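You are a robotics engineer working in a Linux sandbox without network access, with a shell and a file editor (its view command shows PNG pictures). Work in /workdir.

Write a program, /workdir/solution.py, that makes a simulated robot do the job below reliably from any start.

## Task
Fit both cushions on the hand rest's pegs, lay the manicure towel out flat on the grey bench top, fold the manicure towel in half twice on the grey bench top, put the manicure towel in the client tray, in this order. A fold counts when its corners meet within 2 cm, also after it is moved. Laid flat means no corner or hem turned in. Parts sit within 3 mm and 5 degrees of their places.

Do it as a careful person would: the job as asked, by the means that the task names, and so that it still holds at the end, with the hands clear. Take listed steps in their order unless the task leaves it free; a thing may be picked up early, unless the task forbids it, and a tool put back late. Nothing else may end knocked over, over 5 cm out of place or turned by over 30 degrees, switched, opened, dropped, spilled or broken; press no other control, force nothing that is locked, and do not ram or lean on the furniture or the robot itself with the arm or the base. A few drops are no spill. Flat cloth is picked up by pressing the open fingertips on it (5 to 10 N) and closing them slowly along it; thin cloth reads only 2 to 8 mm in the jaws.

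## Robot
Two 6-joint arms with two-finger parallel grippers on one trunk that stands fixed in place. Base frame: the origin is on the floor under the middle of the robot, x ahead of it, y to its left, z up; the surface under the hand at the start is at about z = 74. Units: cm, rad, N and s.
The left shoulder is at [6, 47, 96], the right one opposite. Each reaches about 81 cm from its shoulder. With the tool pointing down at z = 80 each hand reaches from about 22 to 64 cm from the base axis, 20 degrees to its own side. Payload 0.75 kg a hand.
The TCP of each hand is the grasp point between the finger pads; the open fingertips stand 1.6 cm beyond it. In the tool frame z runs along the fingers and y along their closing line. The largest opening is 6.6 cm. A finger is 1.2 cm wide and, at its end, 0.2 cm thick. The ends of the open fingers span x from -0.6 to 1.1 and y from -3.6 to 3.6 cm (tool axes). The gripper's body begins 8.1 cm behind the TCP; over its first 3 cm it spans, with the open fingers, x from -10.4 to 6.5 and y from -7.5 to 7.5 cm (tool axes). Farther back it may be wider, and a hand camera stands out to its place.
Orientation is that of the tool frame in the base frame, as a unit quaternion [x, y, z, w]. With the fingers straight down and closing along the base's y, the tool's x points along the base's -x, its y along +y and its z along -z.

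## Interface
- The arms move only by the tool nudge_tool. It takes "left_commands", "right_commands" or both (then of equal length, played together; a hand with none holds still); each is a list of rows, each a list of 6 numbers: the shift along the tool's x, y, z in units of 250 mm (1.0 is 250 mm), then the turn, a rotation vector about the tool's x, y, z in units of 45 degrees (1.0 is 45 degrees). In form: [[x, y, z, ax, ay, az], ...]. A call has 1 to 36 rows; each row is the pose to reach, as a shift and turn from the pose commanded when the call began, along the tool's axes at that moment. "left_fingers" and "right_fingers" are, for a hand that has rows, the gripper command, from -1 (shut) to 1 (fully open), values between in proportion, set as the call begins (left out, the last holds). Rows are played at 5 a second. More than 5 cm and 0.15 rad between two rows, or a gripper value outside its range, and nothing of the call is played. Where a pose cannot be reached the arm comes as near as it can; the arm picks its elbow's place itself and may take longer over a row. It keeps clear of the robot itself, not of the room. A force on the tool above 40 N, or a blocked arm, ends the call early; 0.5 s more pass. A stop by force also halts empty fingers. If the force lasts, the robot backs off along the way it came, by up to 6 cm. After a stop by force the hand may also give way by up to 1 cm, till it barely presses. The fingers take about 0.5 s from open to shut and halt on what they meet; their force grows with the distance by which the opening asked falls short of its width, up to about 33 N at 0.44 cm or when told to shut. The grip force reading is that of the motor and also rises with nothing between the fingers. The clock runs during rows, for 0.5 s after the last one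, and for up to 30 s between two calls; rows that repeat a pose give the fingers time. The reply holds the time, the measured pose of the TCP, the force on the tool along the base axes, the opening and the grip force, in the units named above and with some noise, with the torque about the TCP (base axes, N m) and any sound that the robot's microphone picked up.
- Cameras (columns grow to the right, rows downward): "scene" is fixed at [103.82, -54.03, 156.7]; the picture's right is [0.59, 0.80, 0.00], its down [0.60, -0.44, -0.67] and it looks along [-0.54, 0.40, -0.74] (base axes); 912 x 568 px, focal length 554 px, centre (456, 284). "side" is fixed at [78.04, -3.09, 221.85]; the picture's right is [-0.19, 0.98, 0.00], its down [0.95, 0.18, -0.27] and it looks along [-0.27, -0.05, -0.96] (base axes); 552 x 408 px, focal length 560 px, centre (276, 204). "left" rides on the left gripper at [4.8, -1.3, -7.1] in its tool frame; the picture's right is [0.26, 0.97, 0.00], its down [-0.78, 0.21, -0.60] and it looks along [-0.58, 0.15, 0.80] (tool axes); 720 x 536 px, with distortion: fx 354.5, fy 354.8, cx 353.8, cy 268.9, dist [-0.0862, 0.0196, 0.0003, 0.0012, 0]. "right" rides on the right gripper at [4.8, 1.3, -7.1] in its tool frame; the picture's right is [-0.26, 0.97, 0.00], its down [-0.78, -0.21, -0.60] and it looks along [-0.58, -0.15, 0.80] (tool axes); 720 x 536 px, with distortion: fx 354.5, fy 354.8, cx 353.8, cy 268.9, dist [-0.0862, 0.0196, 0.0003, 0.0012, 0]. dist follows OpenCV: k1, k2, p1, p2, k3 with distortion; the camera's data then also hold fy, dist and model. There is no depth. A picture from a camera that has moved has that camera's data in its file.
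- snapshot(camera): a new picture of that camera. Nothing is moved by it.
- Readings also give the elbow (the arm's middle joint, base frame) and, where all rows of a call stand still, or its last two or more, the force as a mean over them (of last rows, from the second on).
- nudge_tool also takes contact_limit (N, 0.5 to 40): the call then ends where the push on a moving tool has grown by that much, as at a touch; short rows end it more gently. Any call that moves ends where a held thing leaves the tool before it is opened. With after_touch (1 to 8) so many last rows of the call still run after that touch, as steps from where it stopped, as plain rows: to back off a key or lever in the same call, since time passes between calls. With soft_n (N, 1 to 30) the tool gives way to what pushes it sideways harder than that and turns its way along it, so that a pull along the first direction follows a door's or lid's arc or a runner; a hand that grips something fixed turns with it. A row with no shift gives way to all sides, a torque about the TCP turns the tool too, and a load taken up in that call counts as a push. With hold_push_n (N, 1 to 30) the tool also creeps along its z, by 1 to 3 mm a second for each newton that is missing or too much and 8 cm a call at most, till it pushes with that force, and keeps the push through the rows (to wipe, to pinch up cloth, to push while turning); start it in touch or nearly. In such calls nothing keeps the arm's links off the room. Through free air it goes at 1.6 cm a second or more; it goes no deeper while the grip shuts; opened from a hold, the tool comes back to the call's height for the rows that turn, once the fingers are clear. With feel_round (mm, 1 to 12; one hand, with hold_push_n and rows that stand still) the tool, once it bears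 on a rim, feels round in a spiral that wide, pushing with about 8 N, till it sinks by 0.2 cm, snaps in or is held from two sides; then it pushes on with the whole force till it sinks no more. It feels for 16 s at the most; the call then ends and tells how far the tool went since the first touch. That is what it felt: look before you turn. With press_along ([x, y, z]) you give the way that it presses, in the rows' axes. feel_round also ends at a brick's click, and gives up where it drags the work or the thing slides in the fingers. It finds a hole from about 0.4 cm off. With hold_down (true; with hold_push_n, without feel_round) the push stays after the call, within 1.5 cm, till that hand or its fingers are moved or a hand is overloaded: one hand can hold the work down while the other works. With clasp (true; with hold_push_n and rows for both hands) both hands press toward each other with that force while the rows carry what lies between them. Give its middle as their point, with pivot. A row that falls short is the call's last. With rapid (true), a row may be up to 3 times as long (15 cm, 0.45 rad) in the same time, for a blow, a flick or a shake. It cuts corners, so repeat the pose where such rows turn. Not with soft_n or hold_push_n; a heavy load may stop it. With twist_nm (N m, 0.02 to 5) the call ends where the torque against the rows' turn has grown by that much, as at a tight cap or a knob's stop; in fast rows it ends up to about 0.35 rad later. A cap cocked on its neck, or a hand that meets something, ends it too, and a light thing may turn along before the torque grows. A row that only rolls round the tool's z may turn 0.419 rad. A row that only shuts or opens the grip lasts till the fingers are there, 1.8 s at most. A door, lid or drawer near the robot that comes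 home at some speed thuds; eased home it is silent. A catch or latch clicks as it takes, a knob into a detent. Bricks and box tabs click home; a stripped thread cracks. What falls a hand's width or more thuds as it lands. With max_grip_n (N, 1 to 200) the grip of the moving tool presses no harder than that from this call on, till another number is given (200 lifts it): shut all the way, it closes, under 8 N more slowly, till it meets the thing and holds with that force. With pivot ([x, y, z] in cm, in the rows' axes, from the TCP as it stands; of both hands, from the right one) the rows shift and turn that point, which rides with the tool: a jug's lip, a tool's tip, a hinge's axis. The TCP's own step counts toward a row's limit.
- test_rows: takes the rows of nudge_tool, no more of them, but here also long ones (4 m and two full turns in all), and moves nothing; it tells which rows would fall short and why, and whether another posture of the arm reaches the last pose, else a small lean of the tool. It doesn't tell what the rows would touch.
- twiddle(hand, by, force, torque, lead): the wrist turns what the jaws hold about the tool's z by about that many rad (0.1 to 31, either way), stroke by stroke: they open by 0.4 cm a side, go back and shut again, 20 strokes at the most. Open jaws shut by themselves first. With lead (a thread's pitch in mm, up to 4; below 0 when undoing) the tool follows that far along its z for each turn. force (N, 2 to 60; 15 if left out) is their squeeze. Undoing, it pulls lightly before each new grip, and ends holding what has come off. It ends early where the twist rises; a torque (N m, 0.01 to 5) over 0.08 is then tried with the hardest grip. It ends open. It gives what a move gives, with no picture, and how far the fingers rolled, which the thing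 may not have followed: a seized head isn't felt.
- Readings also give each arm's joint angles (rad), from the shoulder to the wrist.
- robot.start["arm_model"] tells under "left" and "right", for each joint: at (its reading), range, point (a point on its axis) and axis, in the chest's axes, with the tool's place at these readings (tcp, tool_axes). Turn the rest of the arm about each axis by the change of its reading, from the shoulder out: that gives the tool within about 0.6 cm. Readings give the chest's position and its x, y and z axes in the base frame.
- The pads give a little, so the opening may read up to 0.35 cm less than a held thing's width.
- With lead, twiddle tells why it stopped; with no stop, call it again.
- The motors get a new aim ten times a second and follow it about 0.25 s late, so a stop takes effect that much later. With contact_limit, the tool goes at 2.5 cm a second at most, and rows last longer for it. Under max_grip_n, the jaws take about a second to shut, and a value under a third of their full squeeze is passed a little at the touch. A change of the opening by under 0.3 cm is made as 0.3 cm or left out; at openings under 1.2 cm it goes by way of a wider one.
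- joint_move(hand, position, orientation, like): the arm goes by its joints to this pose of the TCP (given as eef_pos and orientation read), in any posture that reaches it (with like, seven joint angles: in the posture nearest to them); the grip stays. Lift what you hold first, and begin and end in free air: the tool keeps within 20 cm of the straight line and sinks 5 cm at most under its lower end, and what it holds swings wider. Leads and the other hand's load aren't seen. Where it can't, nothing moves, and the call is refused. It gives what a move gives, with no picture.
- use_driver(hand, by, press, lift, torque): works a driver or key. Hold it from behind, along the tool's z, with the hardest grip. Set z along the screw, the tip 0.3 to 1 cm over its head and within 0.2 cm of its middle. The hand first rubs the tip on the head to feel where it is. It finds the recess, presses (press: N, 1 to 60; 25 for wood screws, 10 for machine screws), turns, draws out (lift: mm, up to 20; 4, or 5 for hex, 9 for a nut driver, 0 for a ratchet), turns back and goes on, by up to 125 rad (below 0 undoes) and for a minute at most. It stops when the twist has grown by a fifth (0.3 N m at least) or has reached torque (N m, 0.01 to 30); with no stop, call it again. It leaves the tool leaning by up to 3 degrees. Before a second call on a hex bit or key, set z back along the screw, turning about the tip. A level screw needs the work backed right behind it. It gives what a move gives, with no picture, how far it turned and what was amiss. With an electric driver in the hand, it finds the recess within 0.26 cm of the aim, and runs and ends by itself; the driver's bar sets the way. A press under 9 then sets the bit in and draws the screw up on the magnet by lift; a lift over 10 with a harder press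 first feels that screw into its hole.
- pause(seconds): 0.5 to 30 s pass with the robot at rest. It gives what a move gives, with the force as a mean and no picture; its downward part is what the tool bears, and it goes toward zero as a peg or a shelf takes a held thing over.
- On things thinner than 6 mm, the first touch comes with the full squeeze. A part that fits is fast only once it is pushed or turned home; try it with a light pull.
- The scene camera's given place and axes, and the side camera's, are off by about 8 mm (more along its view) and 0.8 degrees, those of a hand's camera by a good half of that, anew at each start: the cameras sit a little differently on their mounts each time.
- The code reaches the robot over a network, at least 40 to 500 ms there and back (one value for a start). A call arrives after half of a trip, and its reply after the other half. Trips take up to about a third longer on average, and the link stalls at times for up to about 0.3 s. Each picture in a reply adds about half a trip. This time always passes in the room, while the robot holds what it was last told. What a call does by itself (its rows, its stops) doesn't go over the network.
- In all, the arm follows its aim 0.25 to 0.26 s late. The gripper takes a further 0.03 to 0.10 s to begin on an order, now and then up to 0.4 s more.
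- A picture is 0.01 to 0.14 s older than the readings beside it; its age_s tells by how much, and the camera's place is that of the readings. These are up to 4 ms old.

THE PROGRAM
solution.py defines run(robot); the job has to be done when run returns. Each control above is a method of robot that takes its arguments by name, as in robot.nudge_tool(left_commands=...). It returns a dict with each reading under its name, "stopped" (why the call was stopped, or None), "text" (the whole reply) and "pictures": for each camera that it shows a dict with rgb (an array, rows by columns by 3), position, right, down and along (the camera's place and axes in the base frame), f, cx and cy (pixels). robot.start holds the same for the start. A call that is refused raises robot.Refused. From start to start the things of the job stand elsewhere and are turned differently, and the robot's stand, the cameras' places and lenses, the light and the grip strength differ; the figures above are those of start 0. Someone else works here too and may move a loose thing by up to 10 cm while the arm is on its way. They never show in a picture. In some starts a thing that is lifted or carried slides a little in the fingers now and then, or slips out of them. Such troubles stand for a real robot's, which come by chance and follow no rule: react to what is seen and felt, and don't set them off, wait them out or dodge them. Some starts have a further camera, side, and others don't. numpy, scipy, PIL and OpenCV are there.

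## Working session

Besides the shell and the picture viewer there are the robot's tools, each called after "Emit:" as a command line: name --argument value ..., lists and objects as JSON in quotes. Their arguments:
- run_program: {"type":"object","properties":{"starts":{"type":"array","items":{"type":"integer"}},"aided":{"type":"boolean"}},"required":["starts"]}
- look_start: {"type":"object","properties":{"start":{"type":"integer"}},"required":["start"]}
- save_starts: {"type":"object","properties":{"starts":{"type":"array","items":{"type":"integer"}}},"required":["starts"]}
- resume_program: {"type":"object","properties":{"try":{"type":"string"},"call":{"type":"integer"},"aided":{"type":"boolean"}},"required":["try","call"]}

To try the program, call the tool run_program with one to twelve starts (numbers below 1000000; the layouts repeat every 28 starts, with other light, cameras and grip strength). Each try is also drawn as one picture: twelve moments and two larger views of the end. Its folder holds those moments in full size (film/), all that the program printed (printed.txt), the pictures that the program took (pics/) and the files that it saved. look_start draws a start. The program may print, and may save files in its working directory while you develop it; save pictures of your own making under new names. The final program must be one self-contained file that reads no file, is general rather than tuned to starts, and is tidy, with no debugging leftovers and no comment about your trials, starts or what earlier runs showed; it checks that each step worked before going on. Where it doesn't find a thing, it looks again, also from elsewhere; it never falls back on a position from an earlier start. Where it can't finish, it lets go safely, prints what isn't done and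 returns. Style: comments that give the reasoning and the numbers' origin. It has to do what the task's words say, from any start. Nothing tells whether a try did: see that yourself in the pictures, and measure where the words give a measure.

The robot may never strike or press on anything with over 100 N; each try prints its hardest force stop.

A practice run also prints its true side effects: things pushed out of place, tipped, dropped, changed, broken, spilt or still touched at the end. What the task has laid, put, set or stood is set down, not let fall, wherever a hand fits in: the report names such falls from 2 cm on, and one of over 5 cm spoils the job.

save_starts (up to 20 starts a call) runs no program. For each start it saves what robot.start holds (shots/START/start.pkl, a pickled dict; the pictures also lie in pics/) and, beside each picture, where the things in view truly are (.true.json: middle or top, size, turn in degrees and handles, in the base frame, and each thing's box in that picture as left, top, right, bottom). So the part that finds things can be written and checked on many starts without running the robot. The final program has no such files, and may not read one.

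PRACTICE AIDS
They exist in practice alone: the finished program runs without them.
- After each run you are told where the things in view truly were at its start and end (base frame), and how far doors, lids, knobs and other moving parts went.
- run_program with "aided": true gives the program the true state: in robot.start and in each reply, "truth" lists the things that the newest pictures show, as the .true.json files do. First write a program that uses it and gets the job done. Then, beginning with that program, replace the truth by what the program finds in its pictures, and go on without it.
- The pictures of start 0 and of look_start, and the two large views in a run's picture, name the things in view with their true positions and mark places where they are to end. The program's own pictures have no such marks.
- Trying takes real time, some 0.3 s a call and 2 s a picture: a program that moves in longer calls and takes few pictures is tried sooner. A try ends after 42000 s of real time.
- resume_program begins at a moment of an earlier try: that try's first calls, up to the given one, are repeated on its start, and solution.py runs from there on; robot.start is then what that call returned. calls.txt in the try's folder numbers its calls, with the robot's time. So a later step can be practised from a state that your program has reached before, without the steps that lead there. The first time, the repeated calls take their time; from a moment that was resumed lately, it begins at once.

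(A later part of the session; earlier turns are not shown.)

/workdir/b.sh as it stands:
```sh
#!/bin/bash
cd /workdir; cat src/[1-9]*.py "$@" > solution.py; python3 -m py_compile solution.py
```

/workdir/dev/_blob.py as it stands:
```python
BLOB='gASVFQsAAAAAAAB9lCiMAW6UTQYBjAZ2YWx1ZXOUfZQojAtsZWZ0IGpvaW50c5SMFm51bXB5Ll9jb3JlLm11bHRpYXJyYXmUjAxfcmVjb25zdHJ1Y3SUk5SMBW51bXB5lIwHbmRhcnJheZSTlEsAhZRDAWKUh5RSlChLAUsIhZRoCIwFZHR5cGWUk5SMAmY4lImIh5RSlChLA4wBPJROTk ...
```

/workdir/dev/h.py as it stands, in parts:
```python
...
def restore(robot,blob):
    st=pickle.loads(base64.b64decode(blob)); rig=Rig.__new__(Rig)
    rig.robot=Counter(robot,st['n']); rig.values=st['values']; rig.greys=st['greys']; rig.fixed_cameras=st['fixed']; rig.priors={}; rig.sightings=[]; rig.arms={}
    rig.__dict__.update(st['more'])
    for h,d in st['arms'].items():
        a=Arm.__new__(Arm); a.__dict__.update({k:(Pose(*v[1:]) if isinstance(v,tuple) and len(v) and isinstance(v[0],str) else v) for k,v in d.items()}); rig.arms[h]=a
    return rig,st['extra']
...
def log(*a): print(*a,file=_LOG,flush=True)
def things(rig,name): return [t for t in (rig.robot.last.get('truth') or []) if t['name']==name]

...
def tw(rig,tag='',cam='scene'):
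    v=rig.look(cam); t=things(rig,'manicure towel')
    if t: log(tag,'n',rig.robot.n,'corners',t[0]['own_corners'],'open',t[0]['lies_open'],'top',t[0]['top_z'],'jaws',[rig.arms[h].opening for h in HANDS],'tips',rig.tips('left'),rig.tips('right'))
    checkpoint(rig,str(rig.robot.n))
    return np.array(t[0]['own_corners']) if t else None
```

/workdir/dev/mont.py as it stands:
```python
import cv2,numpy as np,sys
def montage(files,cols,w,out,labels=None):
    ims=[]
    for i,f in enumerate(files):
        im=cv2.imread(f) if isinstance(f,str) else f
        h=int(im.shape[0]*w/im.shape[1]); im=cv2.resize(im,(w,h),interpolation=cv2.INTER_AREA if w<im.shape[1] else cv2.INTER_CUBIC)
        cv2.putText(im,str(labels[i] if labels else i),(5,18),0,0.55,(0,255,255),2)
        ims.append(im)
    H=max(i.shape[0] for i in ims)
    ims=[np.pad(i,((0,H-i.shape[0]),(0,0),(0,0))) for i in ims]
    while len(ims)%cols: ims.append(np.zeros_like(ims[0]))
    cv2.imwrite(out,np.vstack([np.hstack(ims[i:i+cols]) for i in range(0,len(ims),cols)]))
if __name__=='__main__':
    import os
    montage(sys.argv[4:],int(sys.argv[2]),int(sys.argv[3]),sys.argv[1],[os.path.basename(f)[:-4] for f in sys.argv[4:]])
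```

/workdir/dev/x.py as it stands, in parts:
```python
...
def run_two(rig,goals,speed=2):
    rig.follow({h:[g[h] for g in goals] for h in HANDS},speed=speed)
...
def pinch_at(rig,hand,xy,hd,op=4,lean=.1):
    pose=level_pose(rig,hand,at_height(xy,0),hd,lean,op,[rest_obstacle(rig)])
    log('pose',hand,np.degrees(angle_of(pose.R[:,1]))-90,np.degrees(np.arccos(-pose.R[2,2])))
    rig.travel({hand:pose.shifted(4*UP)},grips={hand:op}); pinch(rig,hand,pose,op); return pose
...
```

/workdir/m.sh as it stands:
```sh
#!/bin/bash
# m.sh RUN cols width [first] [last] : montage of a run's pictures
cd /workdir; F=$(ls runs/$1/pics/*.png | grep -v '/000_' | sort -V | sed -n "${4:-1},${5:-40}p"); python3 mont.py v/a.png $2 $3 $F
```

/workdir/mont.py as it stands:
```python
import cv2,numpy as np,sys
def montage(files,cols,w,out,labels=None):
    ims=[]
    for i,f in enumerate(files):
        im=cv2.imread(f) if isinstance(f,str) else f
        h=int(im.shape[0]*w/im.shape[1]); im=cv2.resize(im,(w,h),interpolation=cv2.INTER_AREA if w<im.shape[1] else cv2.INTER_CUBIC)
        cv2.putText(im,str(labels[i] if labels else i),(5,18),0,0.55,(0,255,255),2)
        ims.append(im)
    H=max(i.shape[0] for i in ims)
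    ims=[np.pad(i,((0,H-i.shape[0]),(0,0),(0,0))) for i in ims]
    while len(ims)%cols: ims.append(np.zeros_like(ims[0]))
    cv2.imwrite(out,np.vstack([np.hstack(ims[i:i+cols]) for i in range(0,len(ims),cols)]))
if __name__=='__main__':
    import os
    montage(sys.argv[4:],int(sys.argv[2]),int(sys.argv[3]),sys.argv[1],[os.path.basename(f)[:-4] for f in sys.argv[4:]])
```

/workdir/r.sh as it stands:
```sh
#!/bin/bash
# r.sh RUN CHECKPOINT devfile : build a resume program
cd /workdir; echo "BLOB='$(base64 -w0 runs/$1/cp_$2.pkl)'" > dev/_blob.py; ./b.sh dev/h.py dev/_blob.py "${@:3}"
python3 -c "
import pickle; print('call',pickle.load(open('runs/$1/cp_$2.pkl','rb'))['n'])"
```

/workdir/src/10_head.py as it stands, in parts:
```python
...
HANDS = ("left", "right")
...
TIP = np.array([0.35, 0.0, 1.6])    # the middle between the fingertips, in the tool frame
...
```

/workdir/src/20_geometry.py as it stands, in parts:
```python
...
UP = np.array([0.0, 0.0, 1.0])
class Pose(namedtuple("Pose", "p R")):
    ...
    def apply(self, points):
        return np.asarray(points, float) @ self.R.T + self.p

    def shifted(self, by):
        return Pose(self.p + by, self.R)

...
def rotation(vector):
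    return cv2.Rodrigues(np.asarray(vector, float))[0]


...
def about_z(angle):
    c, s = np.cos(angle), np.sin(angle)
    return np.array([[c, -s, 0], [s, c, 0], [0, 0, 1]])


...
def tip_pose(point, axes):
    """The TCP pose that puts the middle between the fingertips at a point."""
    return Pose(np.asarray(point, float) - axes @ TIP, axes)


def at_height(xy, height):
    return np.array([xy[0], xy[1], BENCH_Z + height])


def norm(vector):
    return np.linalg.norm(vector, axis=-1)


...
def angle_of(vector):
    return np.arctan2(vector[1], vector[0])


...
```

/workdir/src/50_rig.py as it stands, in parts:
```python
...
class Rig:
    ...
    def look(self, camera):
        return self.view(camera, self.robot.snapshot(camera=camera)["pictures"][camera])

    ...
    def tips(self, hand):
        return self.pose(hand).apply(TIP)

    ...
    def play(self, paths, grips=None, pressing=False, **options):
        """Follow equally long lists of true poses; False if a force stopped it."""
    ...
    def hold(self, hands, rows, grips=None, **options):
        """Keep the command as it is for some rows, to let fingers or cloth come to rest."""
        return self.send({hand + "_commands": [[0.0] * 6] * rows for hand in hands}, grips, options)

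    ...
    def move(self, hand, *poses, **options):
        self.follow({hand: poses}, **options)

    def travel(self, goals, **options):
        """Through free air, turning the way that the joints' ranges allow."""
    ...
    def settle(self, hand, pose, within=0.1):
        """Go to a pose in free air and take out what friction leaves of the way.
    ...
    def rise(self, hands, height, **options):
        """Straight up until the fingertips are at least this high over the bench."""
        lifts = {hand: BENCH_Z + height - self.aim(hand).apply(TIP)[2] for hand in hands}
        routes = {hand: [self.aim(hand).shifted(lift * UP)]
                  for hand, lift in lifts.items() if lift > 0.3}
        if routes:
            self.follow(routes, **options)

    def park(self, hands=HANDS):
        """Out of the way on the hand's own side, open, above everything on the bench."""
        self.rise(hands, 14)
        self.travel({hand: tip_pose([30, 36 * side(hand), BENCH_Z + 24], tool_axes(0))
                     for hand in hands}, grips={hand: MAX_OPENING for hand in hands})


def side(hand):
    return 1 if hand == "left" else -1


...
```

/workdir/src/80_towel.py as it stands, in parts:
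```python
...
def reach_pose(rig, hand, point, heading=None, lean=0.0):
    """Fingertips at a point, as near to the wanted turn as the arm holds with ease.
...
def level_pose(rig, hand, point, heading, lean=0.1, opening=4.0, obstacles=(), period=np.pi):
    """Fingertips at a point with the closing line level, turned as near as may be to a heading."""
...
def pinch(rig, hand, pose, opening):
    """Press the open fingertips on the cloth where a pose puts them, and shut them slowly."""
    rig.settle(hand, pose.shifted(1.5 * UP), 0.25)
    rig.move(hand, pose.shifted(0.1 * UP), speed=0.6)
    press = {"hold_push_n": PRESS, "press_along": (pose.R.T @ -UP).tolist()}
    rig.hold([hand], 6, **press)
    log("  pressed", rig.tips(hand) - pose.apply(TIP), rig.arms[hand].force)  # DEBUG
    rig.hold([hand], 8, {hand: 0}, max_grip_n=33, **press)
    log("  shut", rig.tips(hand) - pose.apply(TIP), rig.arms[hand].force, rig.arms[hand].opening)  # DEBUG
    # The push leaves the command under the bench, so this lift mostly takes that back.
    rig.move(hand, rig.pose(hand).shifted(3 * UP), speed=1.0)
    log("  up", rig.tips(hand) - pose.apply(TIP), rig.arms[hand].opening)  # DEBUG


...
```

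```bash
cd /workdir; R=$(ls runs | tail -1); cat runs/$R/log.txt; ./m.sh $R 4 480 2
```

```text
pose right 19.02531561097564 40.000000000000014
  pressed [0.41 0.46 0.79] [-6.  -6.6 11.7]
  shut [0.57 0.59 0.77] [-7.3 -7.8 14.8] 0.33
  up [0.1  0.05 1.34] 0.2
pose left -18.28394372955883 25.000000000000004
  pressed [ 0.24 -0.32  0.7 ] [-5.6 12.1 12.2]
  shut [ 0.55 -0.46  0.7 ] [-2.2  5.5 12.6] 0.0
  up [0.27 0.1  1.84] 0.0
1 pinched n 275 corners [[29.9, 9.9, 75.9], [35.4, -26.0, 76.1], [61.9, -21.2, 74.6], [56.9, 12.6, 74.2]] open 0.9 top 76.5 jaws [0.0, 0.2] tips [32.97 -5.95 75.84] [56.39 -6.09 75.62]
1 hang n 278 corners [[46.7, 10.0, 76.1], [49.5, -22.4, 76.2], [66.6, -5.8, 80.4], [63.6, -5.8, 78.9]] open 0.41 top 96.4 jaws [0.0, 0.2] tips [32.36 -5.98 96.52] [56.33 -6.23 95.92]
1 turned n 281 corners [[64.6, -1.4, 76.0], [48.8, -20.1, 76.2], [59.7, -22.5, 79.6], [60.9, -22.7, 78.7]] open 0.28 top 97.0 jaws [0.0, 0.2] tips [62.25  5.74 96.46] [ 62.26 -17.99  96.7 ]
1 laid n 284 corners [[61.9, -12.5, 76.7], [42.6, -18.5, 75.3], [50.0, -19.2, 75.6], [50.8, -20.3, 74.1]] open 0.31 top 79.2 jaws [0.0, 0.2] tips [33.64  5.61 74.67] [ 33.97 -17.91  74.88]
1 folded n 289 corners [[62.3, -12.3, 76.6], [42.6, -18.4, 75.1], [50.1, -19.2, 75.6], [50.9, -20.3, 74.1]] open 0.31 top 78.9 jaws [6.6, 6.6] tips [30.07 35.83 98.37] [ 30.17 -35.65  98.42]
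pose right -1.0860345144010495 4.999999999999992
  pressed [0.2  0.21 0.75] [-11.2  -8.1  12.4]
  shut [0.48 0.3  0.66] [-4.7 -4.  12.1] 0.44
  up [-0.01 -0.07  2.04] 0.22
Traceback (most recent call last):
  File "solution.py", line 1323, in g
    try: f(robot)
         ~^^^^^^^
  File "solution.py", line 1399, in run
    c=fold_x(rig,np.array([fx-19.6+2,my])+OFF,np.array([fx-2,my])+OFF,12.2,n,yc,op=5,tag='2 ')
  File "solution.py", line 1381, in fold_x
    P[h]=pinch_at(rig,h,pt,hd,op,ln)
         ~~~~~~~~^^^^^^^^^^^^^^^^^^^
  File "solution.py", line 1355, in pinch_at
    pose=level_pose(rig,hand,at_height(xy,0),hd,lean,op,[rest_obstacle(rig)])
  File "solution.py", line 1237, in level_pose
    raise Failed("the towel is out of reach")
<run_path>.Failed: the towel is out of reach
```

View /workdir/v/a.png

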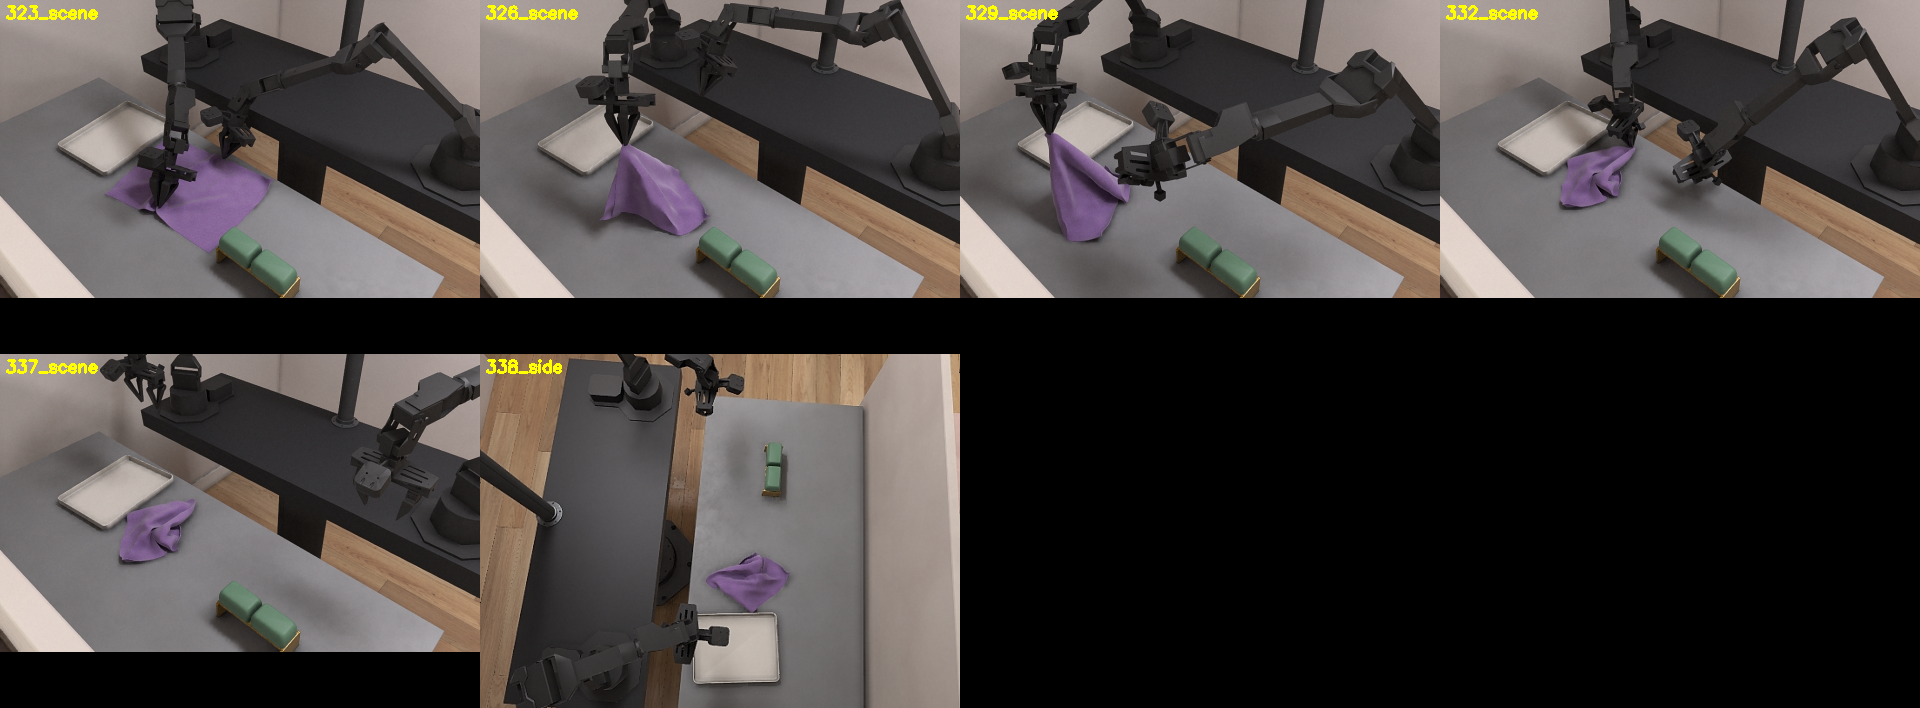

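```bash
cd /workdir && cat > dev/t7.py <<'EOF'
def roll(rig,h): return np.degrees(np.arcsin(rig.pose(h).R[2,1]))
def cs(rig):
    rig.look('scene'); return np.array(things(rig,'manicure towel')[0]['own_corners'])
def trial(rig,h,xy,hd,lean,bias,op,idx,F=8):
    pose=level_pose(rig,h,at_height(xy,0),hd,lean,op)
    ax=np.cross(pose.R[:,1],UP); pose=tip_pose(at_height(xy,0),rotation(np.radians(bias)*ax)@pose.R)
    rig.travel({h:pose.shifted(3*UP)},grips={h:op}); rig.settle(h,pose.shifted(1.7*UP),.25); r0=roll(rig,h)
    c0=cs(rig)
    rig.move(h,pose.shifted(0.4*UP),speed=0.6)
    pr={"hold_push_n":F,"press_along":(pose.R.T@-UP).tolist()}
    rig.hold([h],6,**pr); r1=roll(rig,h); t1=rig.tips(h)-pose.apply(TIP); tq=rig.robot.last[h+'_ft_torque']
    rig.hold([h],10,{h:0},max_grip_n=33,**pr); r2=roll(rig,h); j=rig.arms[h].opening; t2=rig.tips(h)-pose.apply(TIP)
    c1=cs(rig)
    rig.hold([h],6,{h:op},**pr); rig.move(h,rig.pose(h).shifted(3*UP),speed=1)
    log(h,'hd %.0f lean %.0f bias %.0f op %.1f | roll %.1f %.1f %.1f | jaws %.2f'%(np.degrees(angle_of(pose.R[:,1]))-90,np.degrees(np.arccos(-pose.R[2,2])),bias,op,r0,r1,r2,j),'tip',t1,'dy %.2f'%(t2-t1)[1],'drawn L,R',(c1-c0)[idx,1]*[-1,1],'tq %.2f'%(np.array(tq)@ax))
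@guarded
def run(robot):
    rig,_=restore(robot,BLOB)
    for b in (0,2,-2,4,-4): trial(rig,'left',np.array([33.2,-6.]),0,.45,b,4,[0,1])
    for b in (0,2,-2): trial(rig,'left',np.array([33.2,3.]),0,0,b,4,[0,1])
    rig.park(['left'])
    for b in (0,2,-2,4,-4): trial(rig,'right',np.array([55.7,-6.]),0,.1,b,4,[3,2])
    for b in (0,2,-2): trial(rig,'right',np.array([33.2,-14.]),0,0,b,4,[0,1])
    rig.park(); tw(rig,'end')
EOF
./r.sh 021_start5 262 dev/x.py dev/t7.py
```

```text
call 262
```

Emit:
resume_program --try "021_start5" --call 262 --aided true

```text
start 5: the program ran to its end; ended at 633 s after 159 calls; force stops 0; side effects: none; picture: runs/024_start5/film.png
truly, at the start (base frame, cm): cushion middle [39.5, 39.2, 75.8], turned 127.0 degrees; cushion middle [43.4, 11.7, 75.8], turned -27.0 degrees; manicure towel middle [51.1, -9.8, 76.1], its own corners [[51.1, 1.2, 74.1], [40.4, -8.0, 74.5], [57.4, -20.4, 74.1], [57.5, -4.6, 75.6]], 27% lying open; grey bench top top [58.0, -10.0, 74.0], turned -90.0 degrees; tray top [44.2, -34.8, 74.4], turned -88.0 degrees; hand rest middle [54.0, 24.5, 77.1], turned -90.0 degrees; client tray middle [44.2, -34.8, 75.1], turned -88.0 degrees
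truly, at the end (base frame, cm): cushion middle [54.2, 28.9, 80.8], turned -90.0 degrees; cushion middle [54.2, 20.0, 80.8], turned -90.0 degrees; manicure towel middle [45.6, -6.5, 74.3], its own corners [[31.8, 10.8, 75.6], [32.5, -24.3, 75.0], [59.6, -24.4, 74.7], [58.9, 11.7, 74.2]], 89% lying open; grey bench top top [58.0, -10.0, 74.0], turned -90.0 degrees; tray top [45.2, -38.5, 74.4], turned -84.0 degrees; client tray middle [45.2, -38.5, 75.1], turned -84.0 degrees; hand rest middle [54.2, 24.5, 77.1], turned -90.0 degrees
```

```bash
cd /workdir; R=$(ls runs | tail -1); cat runs/$R/log.txt
```

```text
left hd -18 lean 30 bias 0 op 4.0 | roll 0.0 -0.6 -0.7 | jaws 0.26 tip [ 0.21 -0.43  0.74] dy -0.16 drawn L,R [1.8 0.8] tq 0.29
left hd -18 lean 30 bias 2 op 4.0 | roll 1.7 1.6 1.6 | jaws 0.22 tip [ 0.13 -0.14  0.81] dy -0.11 drawn L,R [0.1 1.4] tq 0.05
left hd -18 lean 30 bias -2 op 4.0 | roll -1.7 -2.5 -3.2 | jaws 0.29 tip [ 0.32 -0.46  0.8 ] dy -0.21 drawn L,R [1.6 0. ] tq 0.43
left hd -18 lean 30 bias 4 op 4.0 | roll 4.4 2.9 2.8 | jaws 0.22 tip [ 0.44 -0.51  0.83] dy -0.14 drawn L,R [-0.  1.] tq 0.12
left hd -18 lean 30 bias -4 op 4.0 | roll -4.0 -4.3 -4.6 | jaws 0.24 tip [ 0.13 -0.32  0.92] dy -0.10 drawn L,R [1.4 0.3] tq 0.46
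left hd 2 lean 0 bias 0 op 4.0 | roll -0.1 -0.6 -0.8 | jaws 0.22 tip [ 0.31 -0.27  0.35] dy -0.13 drawn L,R [3. 0.] tq 0.36
left hd 2 lean 2 bias 2 op 4.0 | roll 1.7 1.4 1.2 | jaws 0.22 tip [ 0.18 -0.22  0.42] dy -0.12 drawn L,R [ 2.6 -0.1] tq 0.11
left hd 2 lean 2 bias -2 op 4.0 | roll -2.5 -2.1 -2.6 | jaws 0.70 tip [-0.    0.01  0.41] dy -0.18 drawn L,R [1.4 0. ] tq 0.32
right hd 20 lean 40 bias 0 op 4.0 | roll -0.2 0.1 0.7 | jaws 0.26 tip [0.52 0.35 0.79] dy 0.16 drawn L,R [1. 4.] tq -0.26
right hd 20 lean 40 bias 2 op 4.0 | roll 1.7 2.3 2.5 | jaws 0.24 tip [0.39 0.48 0.86] dy 0.13 drawn L,R [0.5 0.2] tq -0.35
right hd 20 lean 40 bias -2 op 4.0 | roll -2.1 -1.2 -1.4 | jaws 0.26 tip [0.33 0.27 0.75] dy 0.24 drawn L,R [0.8 0.3] tq -0.06
right hd 20 lean 40 bias 4 op 4.0 | roll 3.5 4.3 4.6 | jaws 0.20 tip [0.61 0.62 0.94] dy 0.17 drawn L,R [0.3 1.5] tq -0.39
right hd 20 lean 40 bias -4 op 4.0 | roll -3.8 -3.3 -3.3 | jaws 0.20 tip [0.49 0.45 0.82] dy 0.04 drawn L,R [ 2.3 -0.6] tq -0.01
right hd 1 lean 0 bias 0 op 4.0 | roll 0.5 0.5 0.8 | jaws 0.18 tip [0.12 0.16 0.41] dy 0.16 drawn L,R [-0.4  1.6] tq -0.20
right hd 1 lean 2 bias 2 op 4.0 | roll 2.7 2.0 2.1 | jaws 0.18 tip [-0.08  0.03  0.48] dy 0.13 drawn L,R [-0.1  2.1] tq -0.40
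right hd 1 lean 2 bias -2 op 4.0 | roll -2.3 -1.3 -1.4 | jaws 0.26 tip [0.31 0.31 0.46] dy 0.04 drawn L,R [-0.1  1.8] tq 0.34
end n 421 corners [[31.8, 10.8, 75.6], [32.5, -24.3, 75.0], [59.6, -24.4, 74.7], [58.9, 11.7, 74.2]] open 0.89 top 76.0 jaws [6.6, 6.58] tips [30.1  35.86 97.42] [ 30.12 -35.58  98.55]
```

```bash
cd /workdir && cat > dev/t6.py <<'EOF'
@guarded
def run(robot):
    rig,_=restore(robot,BLOB); x0=29.7; yc=-6.2; n=x0+4
    mx=43.5+.7; d=39.6-2*3.0
    for h in HANDS:
        for k in range(3):
            pinch_at(rig,h,np.array([mx,yc+side(h)*(d/2-k*.5)]),0,4.0+k*.5,0); tw(rig,'pinched'); rig.look(h)
            if rig.arms[h].opening>.08: break
    d+=1.5
    B=lambda x,hh: {h:reach_pose(rig,h,at_height((x,yc+side(h)*d/2),hh),0,0) for h in HANDS}
    run_two(rig,[B(mx,18)],1.5); rig.hold(HANDS,4); c=tw(rig,'hang'); L=rig.tips('left')[2]-c[:,2].mean(); log('L',L)
    run_two(rig,[B(n+L+11,L+3)],1.5); rig.hold(HANDS,4)
    run_two(rig,[B(n+L+10,L+1.5),B(n+L-4,L-3),B(n+1,1.5)],2.5); run_two(rig,[B(n,.5)],1); tw(rig,'laid')
    rig.hold(HANDS,4,{h:3 for h in HANDS}); rig.rise(HANDS,10,speed=1.5); rig.park(); c=tw(rig,'fold 1'); rig.look('side')
    fx=c[:,0].mean()+.7; my=c[:,1].mean()+.25
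    X={'right':fx-1.6,'left':fx-13.6+2.2}
    for h in ('right','left'):
        for k in range(3):
            pinch_at(rig,h,np.array([X[h]+side(h)*k*.5,my]),-side(h)*np.pi/2,4.5,.72); tw(rig,'pinched'); rig.look(h)
            if rig.arms[h].opening>.08: break
    Q=lambda y,hh: {h:reach_pose(rig,h,at_height((X[h]-side(h)*.6,y),hh),-side(h)*np.pi/2,.72) for h in HANDS}
    run_two(rig,[Q(my,23)],1.5); rig.hold(HANDS,4); c=tw(rig,'hang 2'); L=rig.tips('left')[2]-c[:,2].mean(); log('L',L)
    run_two(rig,[Q(-19,L+3)],1.5); rig.hold(HANDS,4)
    run_two(rig,[Q(-18,L+1.5),Q(-6,L-3),Q(L-10,1.5)],2.5); run_two(rig,[Q(L-9,.9)],1); tw(rig,'laid 2')
    rig.hold(HANDS,4,{h:3 for h in HANDS}); rig.rise(HANDS,10,speed=1.5); rig.park(); c=tw(rig,'fold 2'); rig.look('side')
EOF
./r.sh 021_start5 262 dev/x.py dev/t6.py
```

```text
call 262
```

Emit:
resume_program --try "021_start5" --call 262 --aided true

```text
start 5: the program ran to its end; ended at 426 s after 17 calls; force stops 0; side effects: tw towel is still touched; picture: runs/025_start5/film.png
truly, at the start (base frame, cm): cushion middle [39.5, 39.2, 75.8], turned 127.0 degrees; cushion middle [43.4, 11.7, 75.8], turned -27.0 degrees; manicure towel middle [51.1, -9.8, 76.1], its own corners [[51.1, 1.2, 74.1], [40.4, -8.0, 74.5], [57.4, -20.4, 74.1], [57.5, -4.6, 75.6]], 27% lying open; grey bench top top [58.0, -10.0, 74.0], turned -90.0 degrees; tray top [44.2, -34.8, 74.4], turned -88.0 degrees; hand rest middle [54.0, 24.5, 77.1], turned -90.0 degrees; client tray middle [44.2, -34.8, 75.1], turned -88.0 degrees
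truly, at the end (base frame, cm): cushion middle [54.2, 28.9, 80.8], turned -90.0 degrees; cushion middle [54.2, 20.0, 80.8], turned -90.0 degrees; manicure towel middle [42.8, -13.0, 79.2], its own corners [[42.6, 4.8, 74.3], [41.9, -30.5, 81.7], [47.2, -30.2, 82.5], [45.4, 5.0, 74.1]], 38% lying open; grey bench top top [58.0, -10.0, 74.0], turned -90.0 degrees; tray top [45.2, -38.5, 74.4], turned -84.0 degrees; hand rest middle [54.2, 24.5, 77.1], turned -90.0 degrees; client tray middle [45.2, -38.5, 75.1], turned -84.0 degrees
   [279] STOP stopped in row 11 (left hand): the held thing left the tool; the commanded pose is now the measured one
EXC Failed('a move was stopped by a force')
```

```bash
cd /workdir; R=$(ls runs | tail -1); cat runs/$R/log.txt; ./m.sh $R 4 480 2
```

```text
pose left 1.3822036966969762 0.0
  pressed [ 0.42 -0.33  0.33] [-6.8  5.4 12.2]
  shut [ 0.56 -0.33  0.33] [-0.3 -0.3 11.2] 0.88
  up [0.14 0.07 1.88] 0.86
pinched n 269 corners [[31.6, 13.4, 75.5], [30.8, -24.4, 76.3], [57.4, -26.0, 74.6], [56.1, 13.6, 74.2]] open 0.94 top 77.0 jaws [0.86, 6.6] tips [44.34 10.67 75.88] [ 30.11 -36.11  98.45]
pose right 2.14000650243311 0.0
  pressed [0.22 0.19 0.36] [-1.5  0.  13.8]
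  shut [0.34 0.27 0.37] [-3.5 -1.  13.2] 0.48
  up [-0.08  0.21  2.31] 0.2
pinched n 277 corners [[31.1, 12.0, 75.5], [31.9, -26.1, 76.3], [56.7, -26.2, 74.4], [55.9, 12.6, 74.2]] open 0.89 top 77.6 jaws [0.88, 0.2] tips [44.35 10.16 76.48] [ 44.12 -22.79  76.31]
Traceback (most recent call last):
  File "solution.py", line 1323, in g
    try: f(robot)
         ~^^^^^^^
  File "solution.py", line 1404, in run
    run_two(rig,[B(mx,18)],1.5); rig.hold(HANDS,4); c=tw(rig,'hang'); L=rig.tips('left')[2]-c[:,2].mean(); log('L',L)
    ~~~~~~~^^^^^^^^^^^^^^^^^^^^
  File "solution.py", line 1344, in run_two
    rig.follow({h:[g[h] for g in goals] for h in HANDS},speed=speed)
    ~~~~~~~~~~^^^^^^^^^^^^^^^^^^^^^^^^^^^^^^^^^^^^^^^^^^^^^^^^^^^^^^
  File "solution.py", line 598, in follow
    raise Failed("a move was stopped by a force")
<run_path>.Failed: a move was stopped by a force
```

View /workdir/v/a.png

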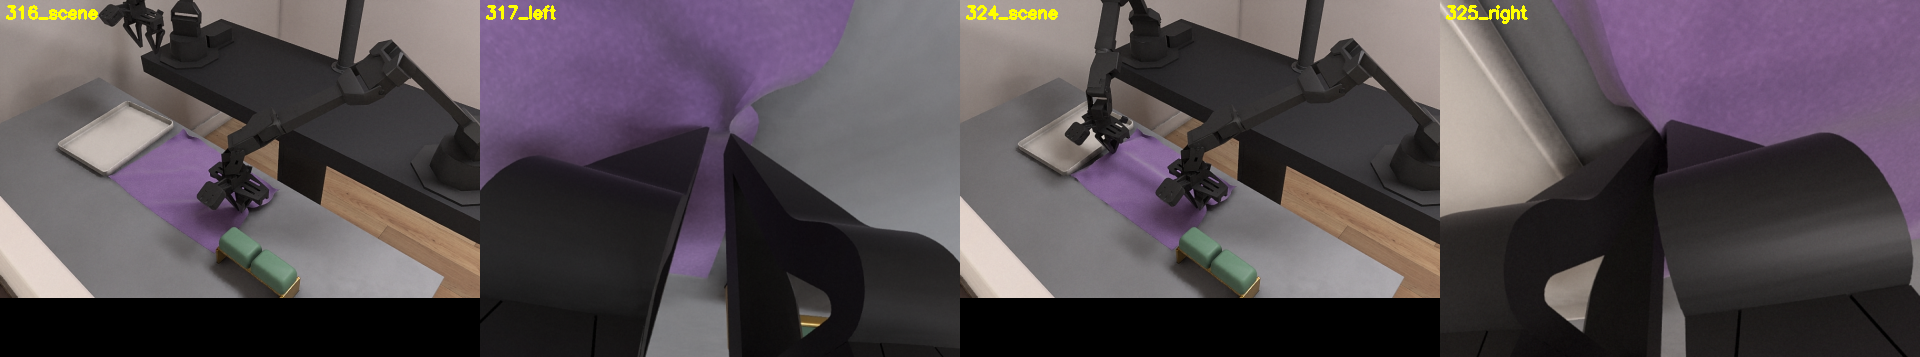

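```bash
cd /workdir && python3 - <<'EOF'
s=open('src/80_towel.py').read()
s=s.replace('''    # The push leaves the command under the bench''','''    if rig.arms[hand].opening > 0.5:
        here = rig.pose(hand)
        rig.play({hand: [tip_pose(here.apply(TIP) + 0.3 * UP, about_z(turn) @ here.R)
                         for turn in (0.1, 0.2, 0.3, 0.2, 0.1, 0, -0.1, -0.2, -0.3, -0.2, -0.1, 0)]})
        log("  twisted", rig.arms[hand].opening)  # DEBUG
    # The push leaves the command under the bench''')
open('src/80_towel.py','w').write(s)
EOF
./r.sh 021_start5 262 dev/x.py dev/t6.py
```

```text
call 262
```

Emit:
resume_program --try "021_start5" --call 262 --aided true

```text
start 5: the program ran to its end; ended at 430 s after 18 calls; force stops 0; side effects: tw towel is still touched; picture: runs/026_start5/film.png
truly, at the start (base frame, cm): cushion middle [39.5, 39.2, 75.8], turned 127.0 degrees; cushion middle [43.4, 11.7, 75.8], turned -27.0 degrees; manicure towel middle [51.1, -9.8, 76.1], its own corners [[51.1, 1.2, 74.1], [40.4, -8.0, 74.5], [57.4, -20.4, 74.1], [57.5, -4.6, 75.6]], 27% lying open; grey bench top top [58.0, -10.0, 74.0], turned -90.0 degrees; tray top [44.2, -34.8, 74.4], turned -88.0 degrees; hand rest middle [54.0, 24.5, 77.1], turned -90.0 degrees; client tray middle [44.2, -34.8, 75.1], turned -88.0 degrees
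truly, at the end (base frame, cm): cushion middle [54.2, 28.9, 80.8], turned -90.0 degrees; cushion middle [54.2, 20.0, 80.8], turned -90.0 degrees; manicure towel middle [43.2, -15.1, 79.0], its own corners [[38.5, 1.9, 74.1], [42.1, -31.0, 82.4], [44.6, -28.4, 81.7], [38.8, -0.3, 74.1]], 29% lying open; grey bench top top [58.0, -10.0, 74.0], turned -90.0 degrees; tray top [45.2, -38.5, 74.4], turned -84.0 degrees; hand rest middle [54.2, 24.5, 77.1], turned -90.0 degrees; client tray middle [45.2, -38.5, 75.1], turned -84.0 degrees
   [280] STOP stopped in row 12 (left hand): the held thing left the tool; the commanded pose is now the measured one
EXC Failed('a move was stopped by a force')
```

```bash
cd /workdir; R=$(ls runs | tail -1); cat runs/$R/log.txt; ./m.sh $R 4 480 2
```

```text
pose left 1.3822036966969762 0.0
  pressed [ 0.42 -0.33  0.33] [-6.8  5.4 12.2]
  shut [ 0.56 -0.33  0.33] [-0.3 -0.3 11.2] 0.88
  twisted 0.88
  up [ 0.24 -0.19  2.49] 0.86
pinched n 270 corners [[31.6, 13.4, 75.4], [30.8, -24.4, 76.3], [57.4, -26.1, 74.6], [56.0, 13.6, 74.2]] open 0.94 top 77.6 jaws [0.86, 6.6] tips [44.44 10.41 76.49] [ 30.13 -36.1   98.5 ]
pose right 2.14000650243311 0.0
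  pressed [0.49 0.19 0.38] [-6.8 -4.  13.4]
  shut [0.57 0.31 0.4 ] [-1.8 -1.6 13.7] 0.44
  up [0.13 0.22 2.34] 0.29
pinched n 278 corners [[31.2, 12.1, 75.4], [31.9, -26.1, 76.3], [56.9, -26.2, 74.4], [55.4, 12.9, 74.2]] open 0.89 top 77.8 jaws [0.88, 0.29] tips [44.21 10.16 76.85] [ 44.33 -22.78  76.34]
Traceback (most recent call last):
  File "solution.py", line 1328, in g
    try: f(robot)
         ~^^^^^^^
  File "solution.py", line 1409, in run
    run_two(rig,[B(mx,18)],1.5); rig.hold(HANDS,4); c=tw(rig,'hang'); L=rig.tips('left')[2]-c[:,2].mean(); log('L',L)
    ~~~~~~~^^^^^^^^^^^^^^^^^^^^
  File "solution.py", line 1349, in run_two
    rig.follow({h:[g[h] for g in goals] for h in HANDS},speed=speed)
    ~~~~~~~~~~^^^^^^^^^^^^^^^^^^^^^^^^^^^^^^^^^^^^^^^^^^^^^^^^^^^^^^
  File "solution.py", line 598, in follow
    raise Failed("a move was stopped by a force")
<run_path>.Failed: a move was stopped by a force
```

View /workdir/v/a.png

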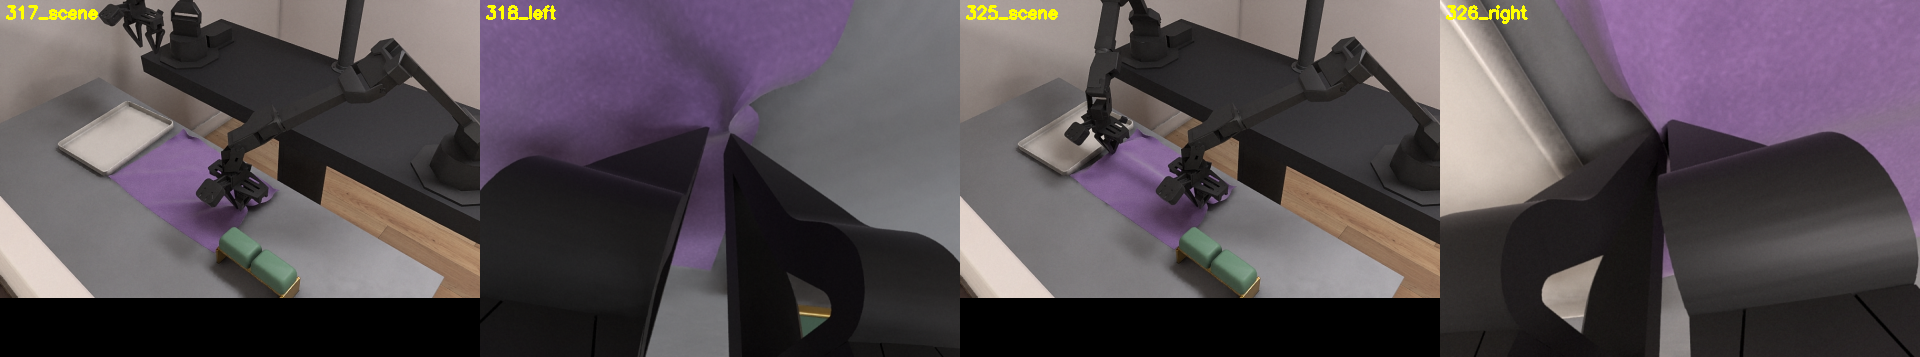

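```bash
cd /workdir && python3 - <<'EOF'
s=open('src/80_towel.py').read()
a=s.index('    if rig.arms[hand].opening > 0.5:'); b=s.index('    # The push leaves the command')
open('src/80_towel.py','w').write(s[:a]+s[b:])
s=open('dev/t6.py').read()
s=s.replace("d+=1.5","d=norm((rig.tips('left')-rig.tips('right'))[:2])-.8").replace("X[h]-side(h)*.6","X[h]+side(h)*.4")
open('dev/t6.py','w').write(s)
EOF
./r.sh 021_start5 262 dev/x.py dev/t6.py
```

```text
call 262
```

Emit:
resume_program --try "021_start5" --call 262 --aided true

```text
start 5: the program ran to its end; ended at 530 s after 76 calls; force stops 0; side effects: none; picture: runs/027_start5/film.png
truly, at the start (base frame, cm): cushion middle [39.5, 39.2, 75.8], turned 127.0 degrees; cushion middle [43.4, 11.7, 75.8], turned -27.0 degrees; manicure towel middle [51.1, -9.8, 76.1], its own corners [[51.1, 1.2, 74.1], [40.4, -8.0, 74.5], [57.4, -20.4, 74.1], [57.5, -4.6, 75.6]], 27% lying open; grey bench top top [58.0, -10.0, 74.0], turned -90.0 degrees; tray top [44.2, -34.8, 74.4], turned -88.0 degrees; hand rest middle [54.0, 24.5, 77.1], turned -90.0 degrees; client tray middle [44.2, -34.8, 75.1], turned -88.0 degrees
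truly, at the end (base frame, cm): cushion middle [54.2, 28.9, 80.8], turned -90.0 degrees; cushion middle [54.2, 20.0, 80.8], turned -90.0 degrees; manicure towel middle [39.3, 0.4, 75.3], its own corners [[33.1, -3.6, 74.4], [34.1, -12.5, 74.1], [44.2, -5.0, 75.8], [41.9, -0.7, 74.2]], 28% lying open; grey bench top top [58.0, -10.0, 74.0], turned -90.0 degrees; tray top [45.2, -38.5, 74.4], turned -84.0 degrees; client tray middle [45.2, -38.5, 75.1], turned -84.0 degrees; hand rest middle [54.2, 24.5, 77.1], turned -90.0 degrees
```

```bash
cd /workdir; R=$(ls runs | tail -1); cat runs/$R/log.txt; ./m.sh $R 4 480 6
```

```text
pose left 1.3822036966969762 0.0
  pressed [ 0.42 -0.33  0.33] [-6.8  5.4 12.2]
  shut [ 0.56 -0.33  0.33] [-0.3 -0.3 11.2] 0.88
  up [0.14 0.07 1.88] 0.86
pinched n 269 corners [[31.6, 13.4, 75.5], [30.8, -24.4, 76.3], [57.4, -26.0, 74.6], [56.1, 13.6, 74.2]] open 0.94 top 77.0 jaws [0.86, 6.6] tips [44.34 10.67 75.88] [ 30.11 -36.11  98.45]
pose right 2.14000650243311 0.0
  pressed [0.22 0.19 0.36] [-1.5  0.  13.8]
  shut [0.34 0.27 0.37] [-3.5 -1.  13.2] 0.48
  up [-0.08  0.21  2.31] 0.2
pinched n 277 corners [[31.1, 12.0, 75.5], [31.9, -26.1, 76.3], [56.7, -26.2, 74.4], [55.9, 12.6, 74.2]] open 0.89 top 77.6 jaws [0.88, 0.2] tips [44.35 10.16 76.48] [ 44.12 -22.79  76.31]
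hang n 281 corners [[39.8, 12.3, 81.5], [39.5, -26.1, 82.5], [49.4, -27.0, 83.8], [42.8, 10.9, 77.2]] open 0.27 top 93.3 jaws [0.88, 0.2] tips [44.07 10.11 91.43] [ 44.14 -22.4   92.01]
L 10.18428428600653
laid n 286 corners [[39.3, 13.5, 74.4], [41.6, -25.6, 74.1], [46.2, -26.8, 74.3], [42.4, 9.0, 74.1]] open 0.55 top 75.7 jaws [0.88, 0.2] tips [33.76  9.9  74.49] [ 33.9  -22.23  74.54]
fold 1 n 291 corners [[39.4, 14.0, 74.4], [41.6, -25.4, 74.1], [46.4, -26.1, 74.8], [42.3, 9.4, 74.1]] open 0.57 top 75.8 jaws [6.58, 6.6] tips [29.88 35.92 98.55] [ 30.29 -35.72  98.44]
pose right 88.55043425451922 40.000000000000014
  pressed [0.38 0.41 0.83] [-9.  -7.7 12.1]
  shut [0.81 0.45 0.83] [-2.6 -3.4 13.4] 0.33
  up [ 0.28 -0.14  2.  ] 0.24
pinched n 299 corners [[40.0, 13.6, 74.4], [42.2, -24.9, 74.1], [47.3, -25.4, 74.6], [42.9, 9.3, 74.1]] open 0.52 top 77.1 jaws [6.58, 0.24] tips [29.66 36.1  98.51] [41.8  -6.91 76.  ]
pose left -89.43437989535671 35.00000000000002
  pressed [ 0.29 -0.34  0.78] [-4.1  5.2 13.1]
  shut [ 0.88 -0.2   0.8 ] [-1.1  5.9 11.5] 0.0
  up [0.2  0.02 2.17] 0.0
pinched n 307 corners [[40.1, 13.3, 74.3], [42.2, -24.9, 74.1], [47.5, -25.3, 74.6], [43.0, 9.3, 74.1]] open 0.54 top 77.2 jaws [0.0, 0.24] tips [31.92 -6.76 76.17] [41.52 -6.8  76.25]
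pose left -94.00242724149594 40.000000000000014
  pressed [ 0.26 -0.46  0.85] [-6.9  9.3 12.8]
  shut [ 0.62 -0.48  0.88] [-2.8  7.  11.6] 0.13
  up [0.15 0.17 2.07] 0.0
pinched n 315 corners [[40.0, 13.1, 74.4], [42.3, -24.9, 74.1], [47.6, -25.3, 74.6], [43.0, 9.3, 74.1]] open 0.54 top 77.5 jaws [0.0, 0.24] tips [32.37 -6.6  76.07] [41.6  -6.83 76.53]
pose left -93.57362759394238 40.000000000000014
  pressed [ 0.32 -0.57  0.82] [-3.7  8.  12.2]
  shut [ 0.48 -0.7   0.87] [-4.2  9.5 11.9] 0.0
  up [ 0.01 -0.12  2.03] 0.0
pinched n 323 corners [[39.9, 13.0, 74.3], [42.3, -24.9, 74.1], [47.7, -25.3, 74.6], [43.0, 9.3, 74.1]] open 0.53 top 77.7 jaws [0.0, 0.24] tips [32.74 -6.9  76.03] [41.68 -6.79 76.71]
hang 2 n 327 corners [[33.0, 1.2, 74.4], [38.2, -19.2, 74.1], [43.9, -5.4, 79.0], [45.0, -4.5, 80.0]] open 0.19 top 97.1 jaws [0.0, 0.24] tips [32.18 -6.53 97.06] [41.18 -6.85 96.2 ]
L 20.189184275986833
laid 2 n 332 corners [[33.1, -3.6, 74.5], [34.1, -12.4, 74.1], [44.1, -5.0, 75.8], [41.9, -0.7, 74.2]] open 0.28 top 77.5 jaws [0.0, 0.24] tips [31.94 11.14 74.94] [41.39 11.26 75.36]
fold 2 n 337 corners [[33.1, -3.6, 74.4], [34.1, -12.5, 74.1], [44.2, -5.0, 75.8], [41.9, -0.7, 74.2]] open 0.28 top 77.6 jaws [6.6, 6.6] tips [29.96 35.83 98.11] [ 30.02 -35.87  98.56]
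```

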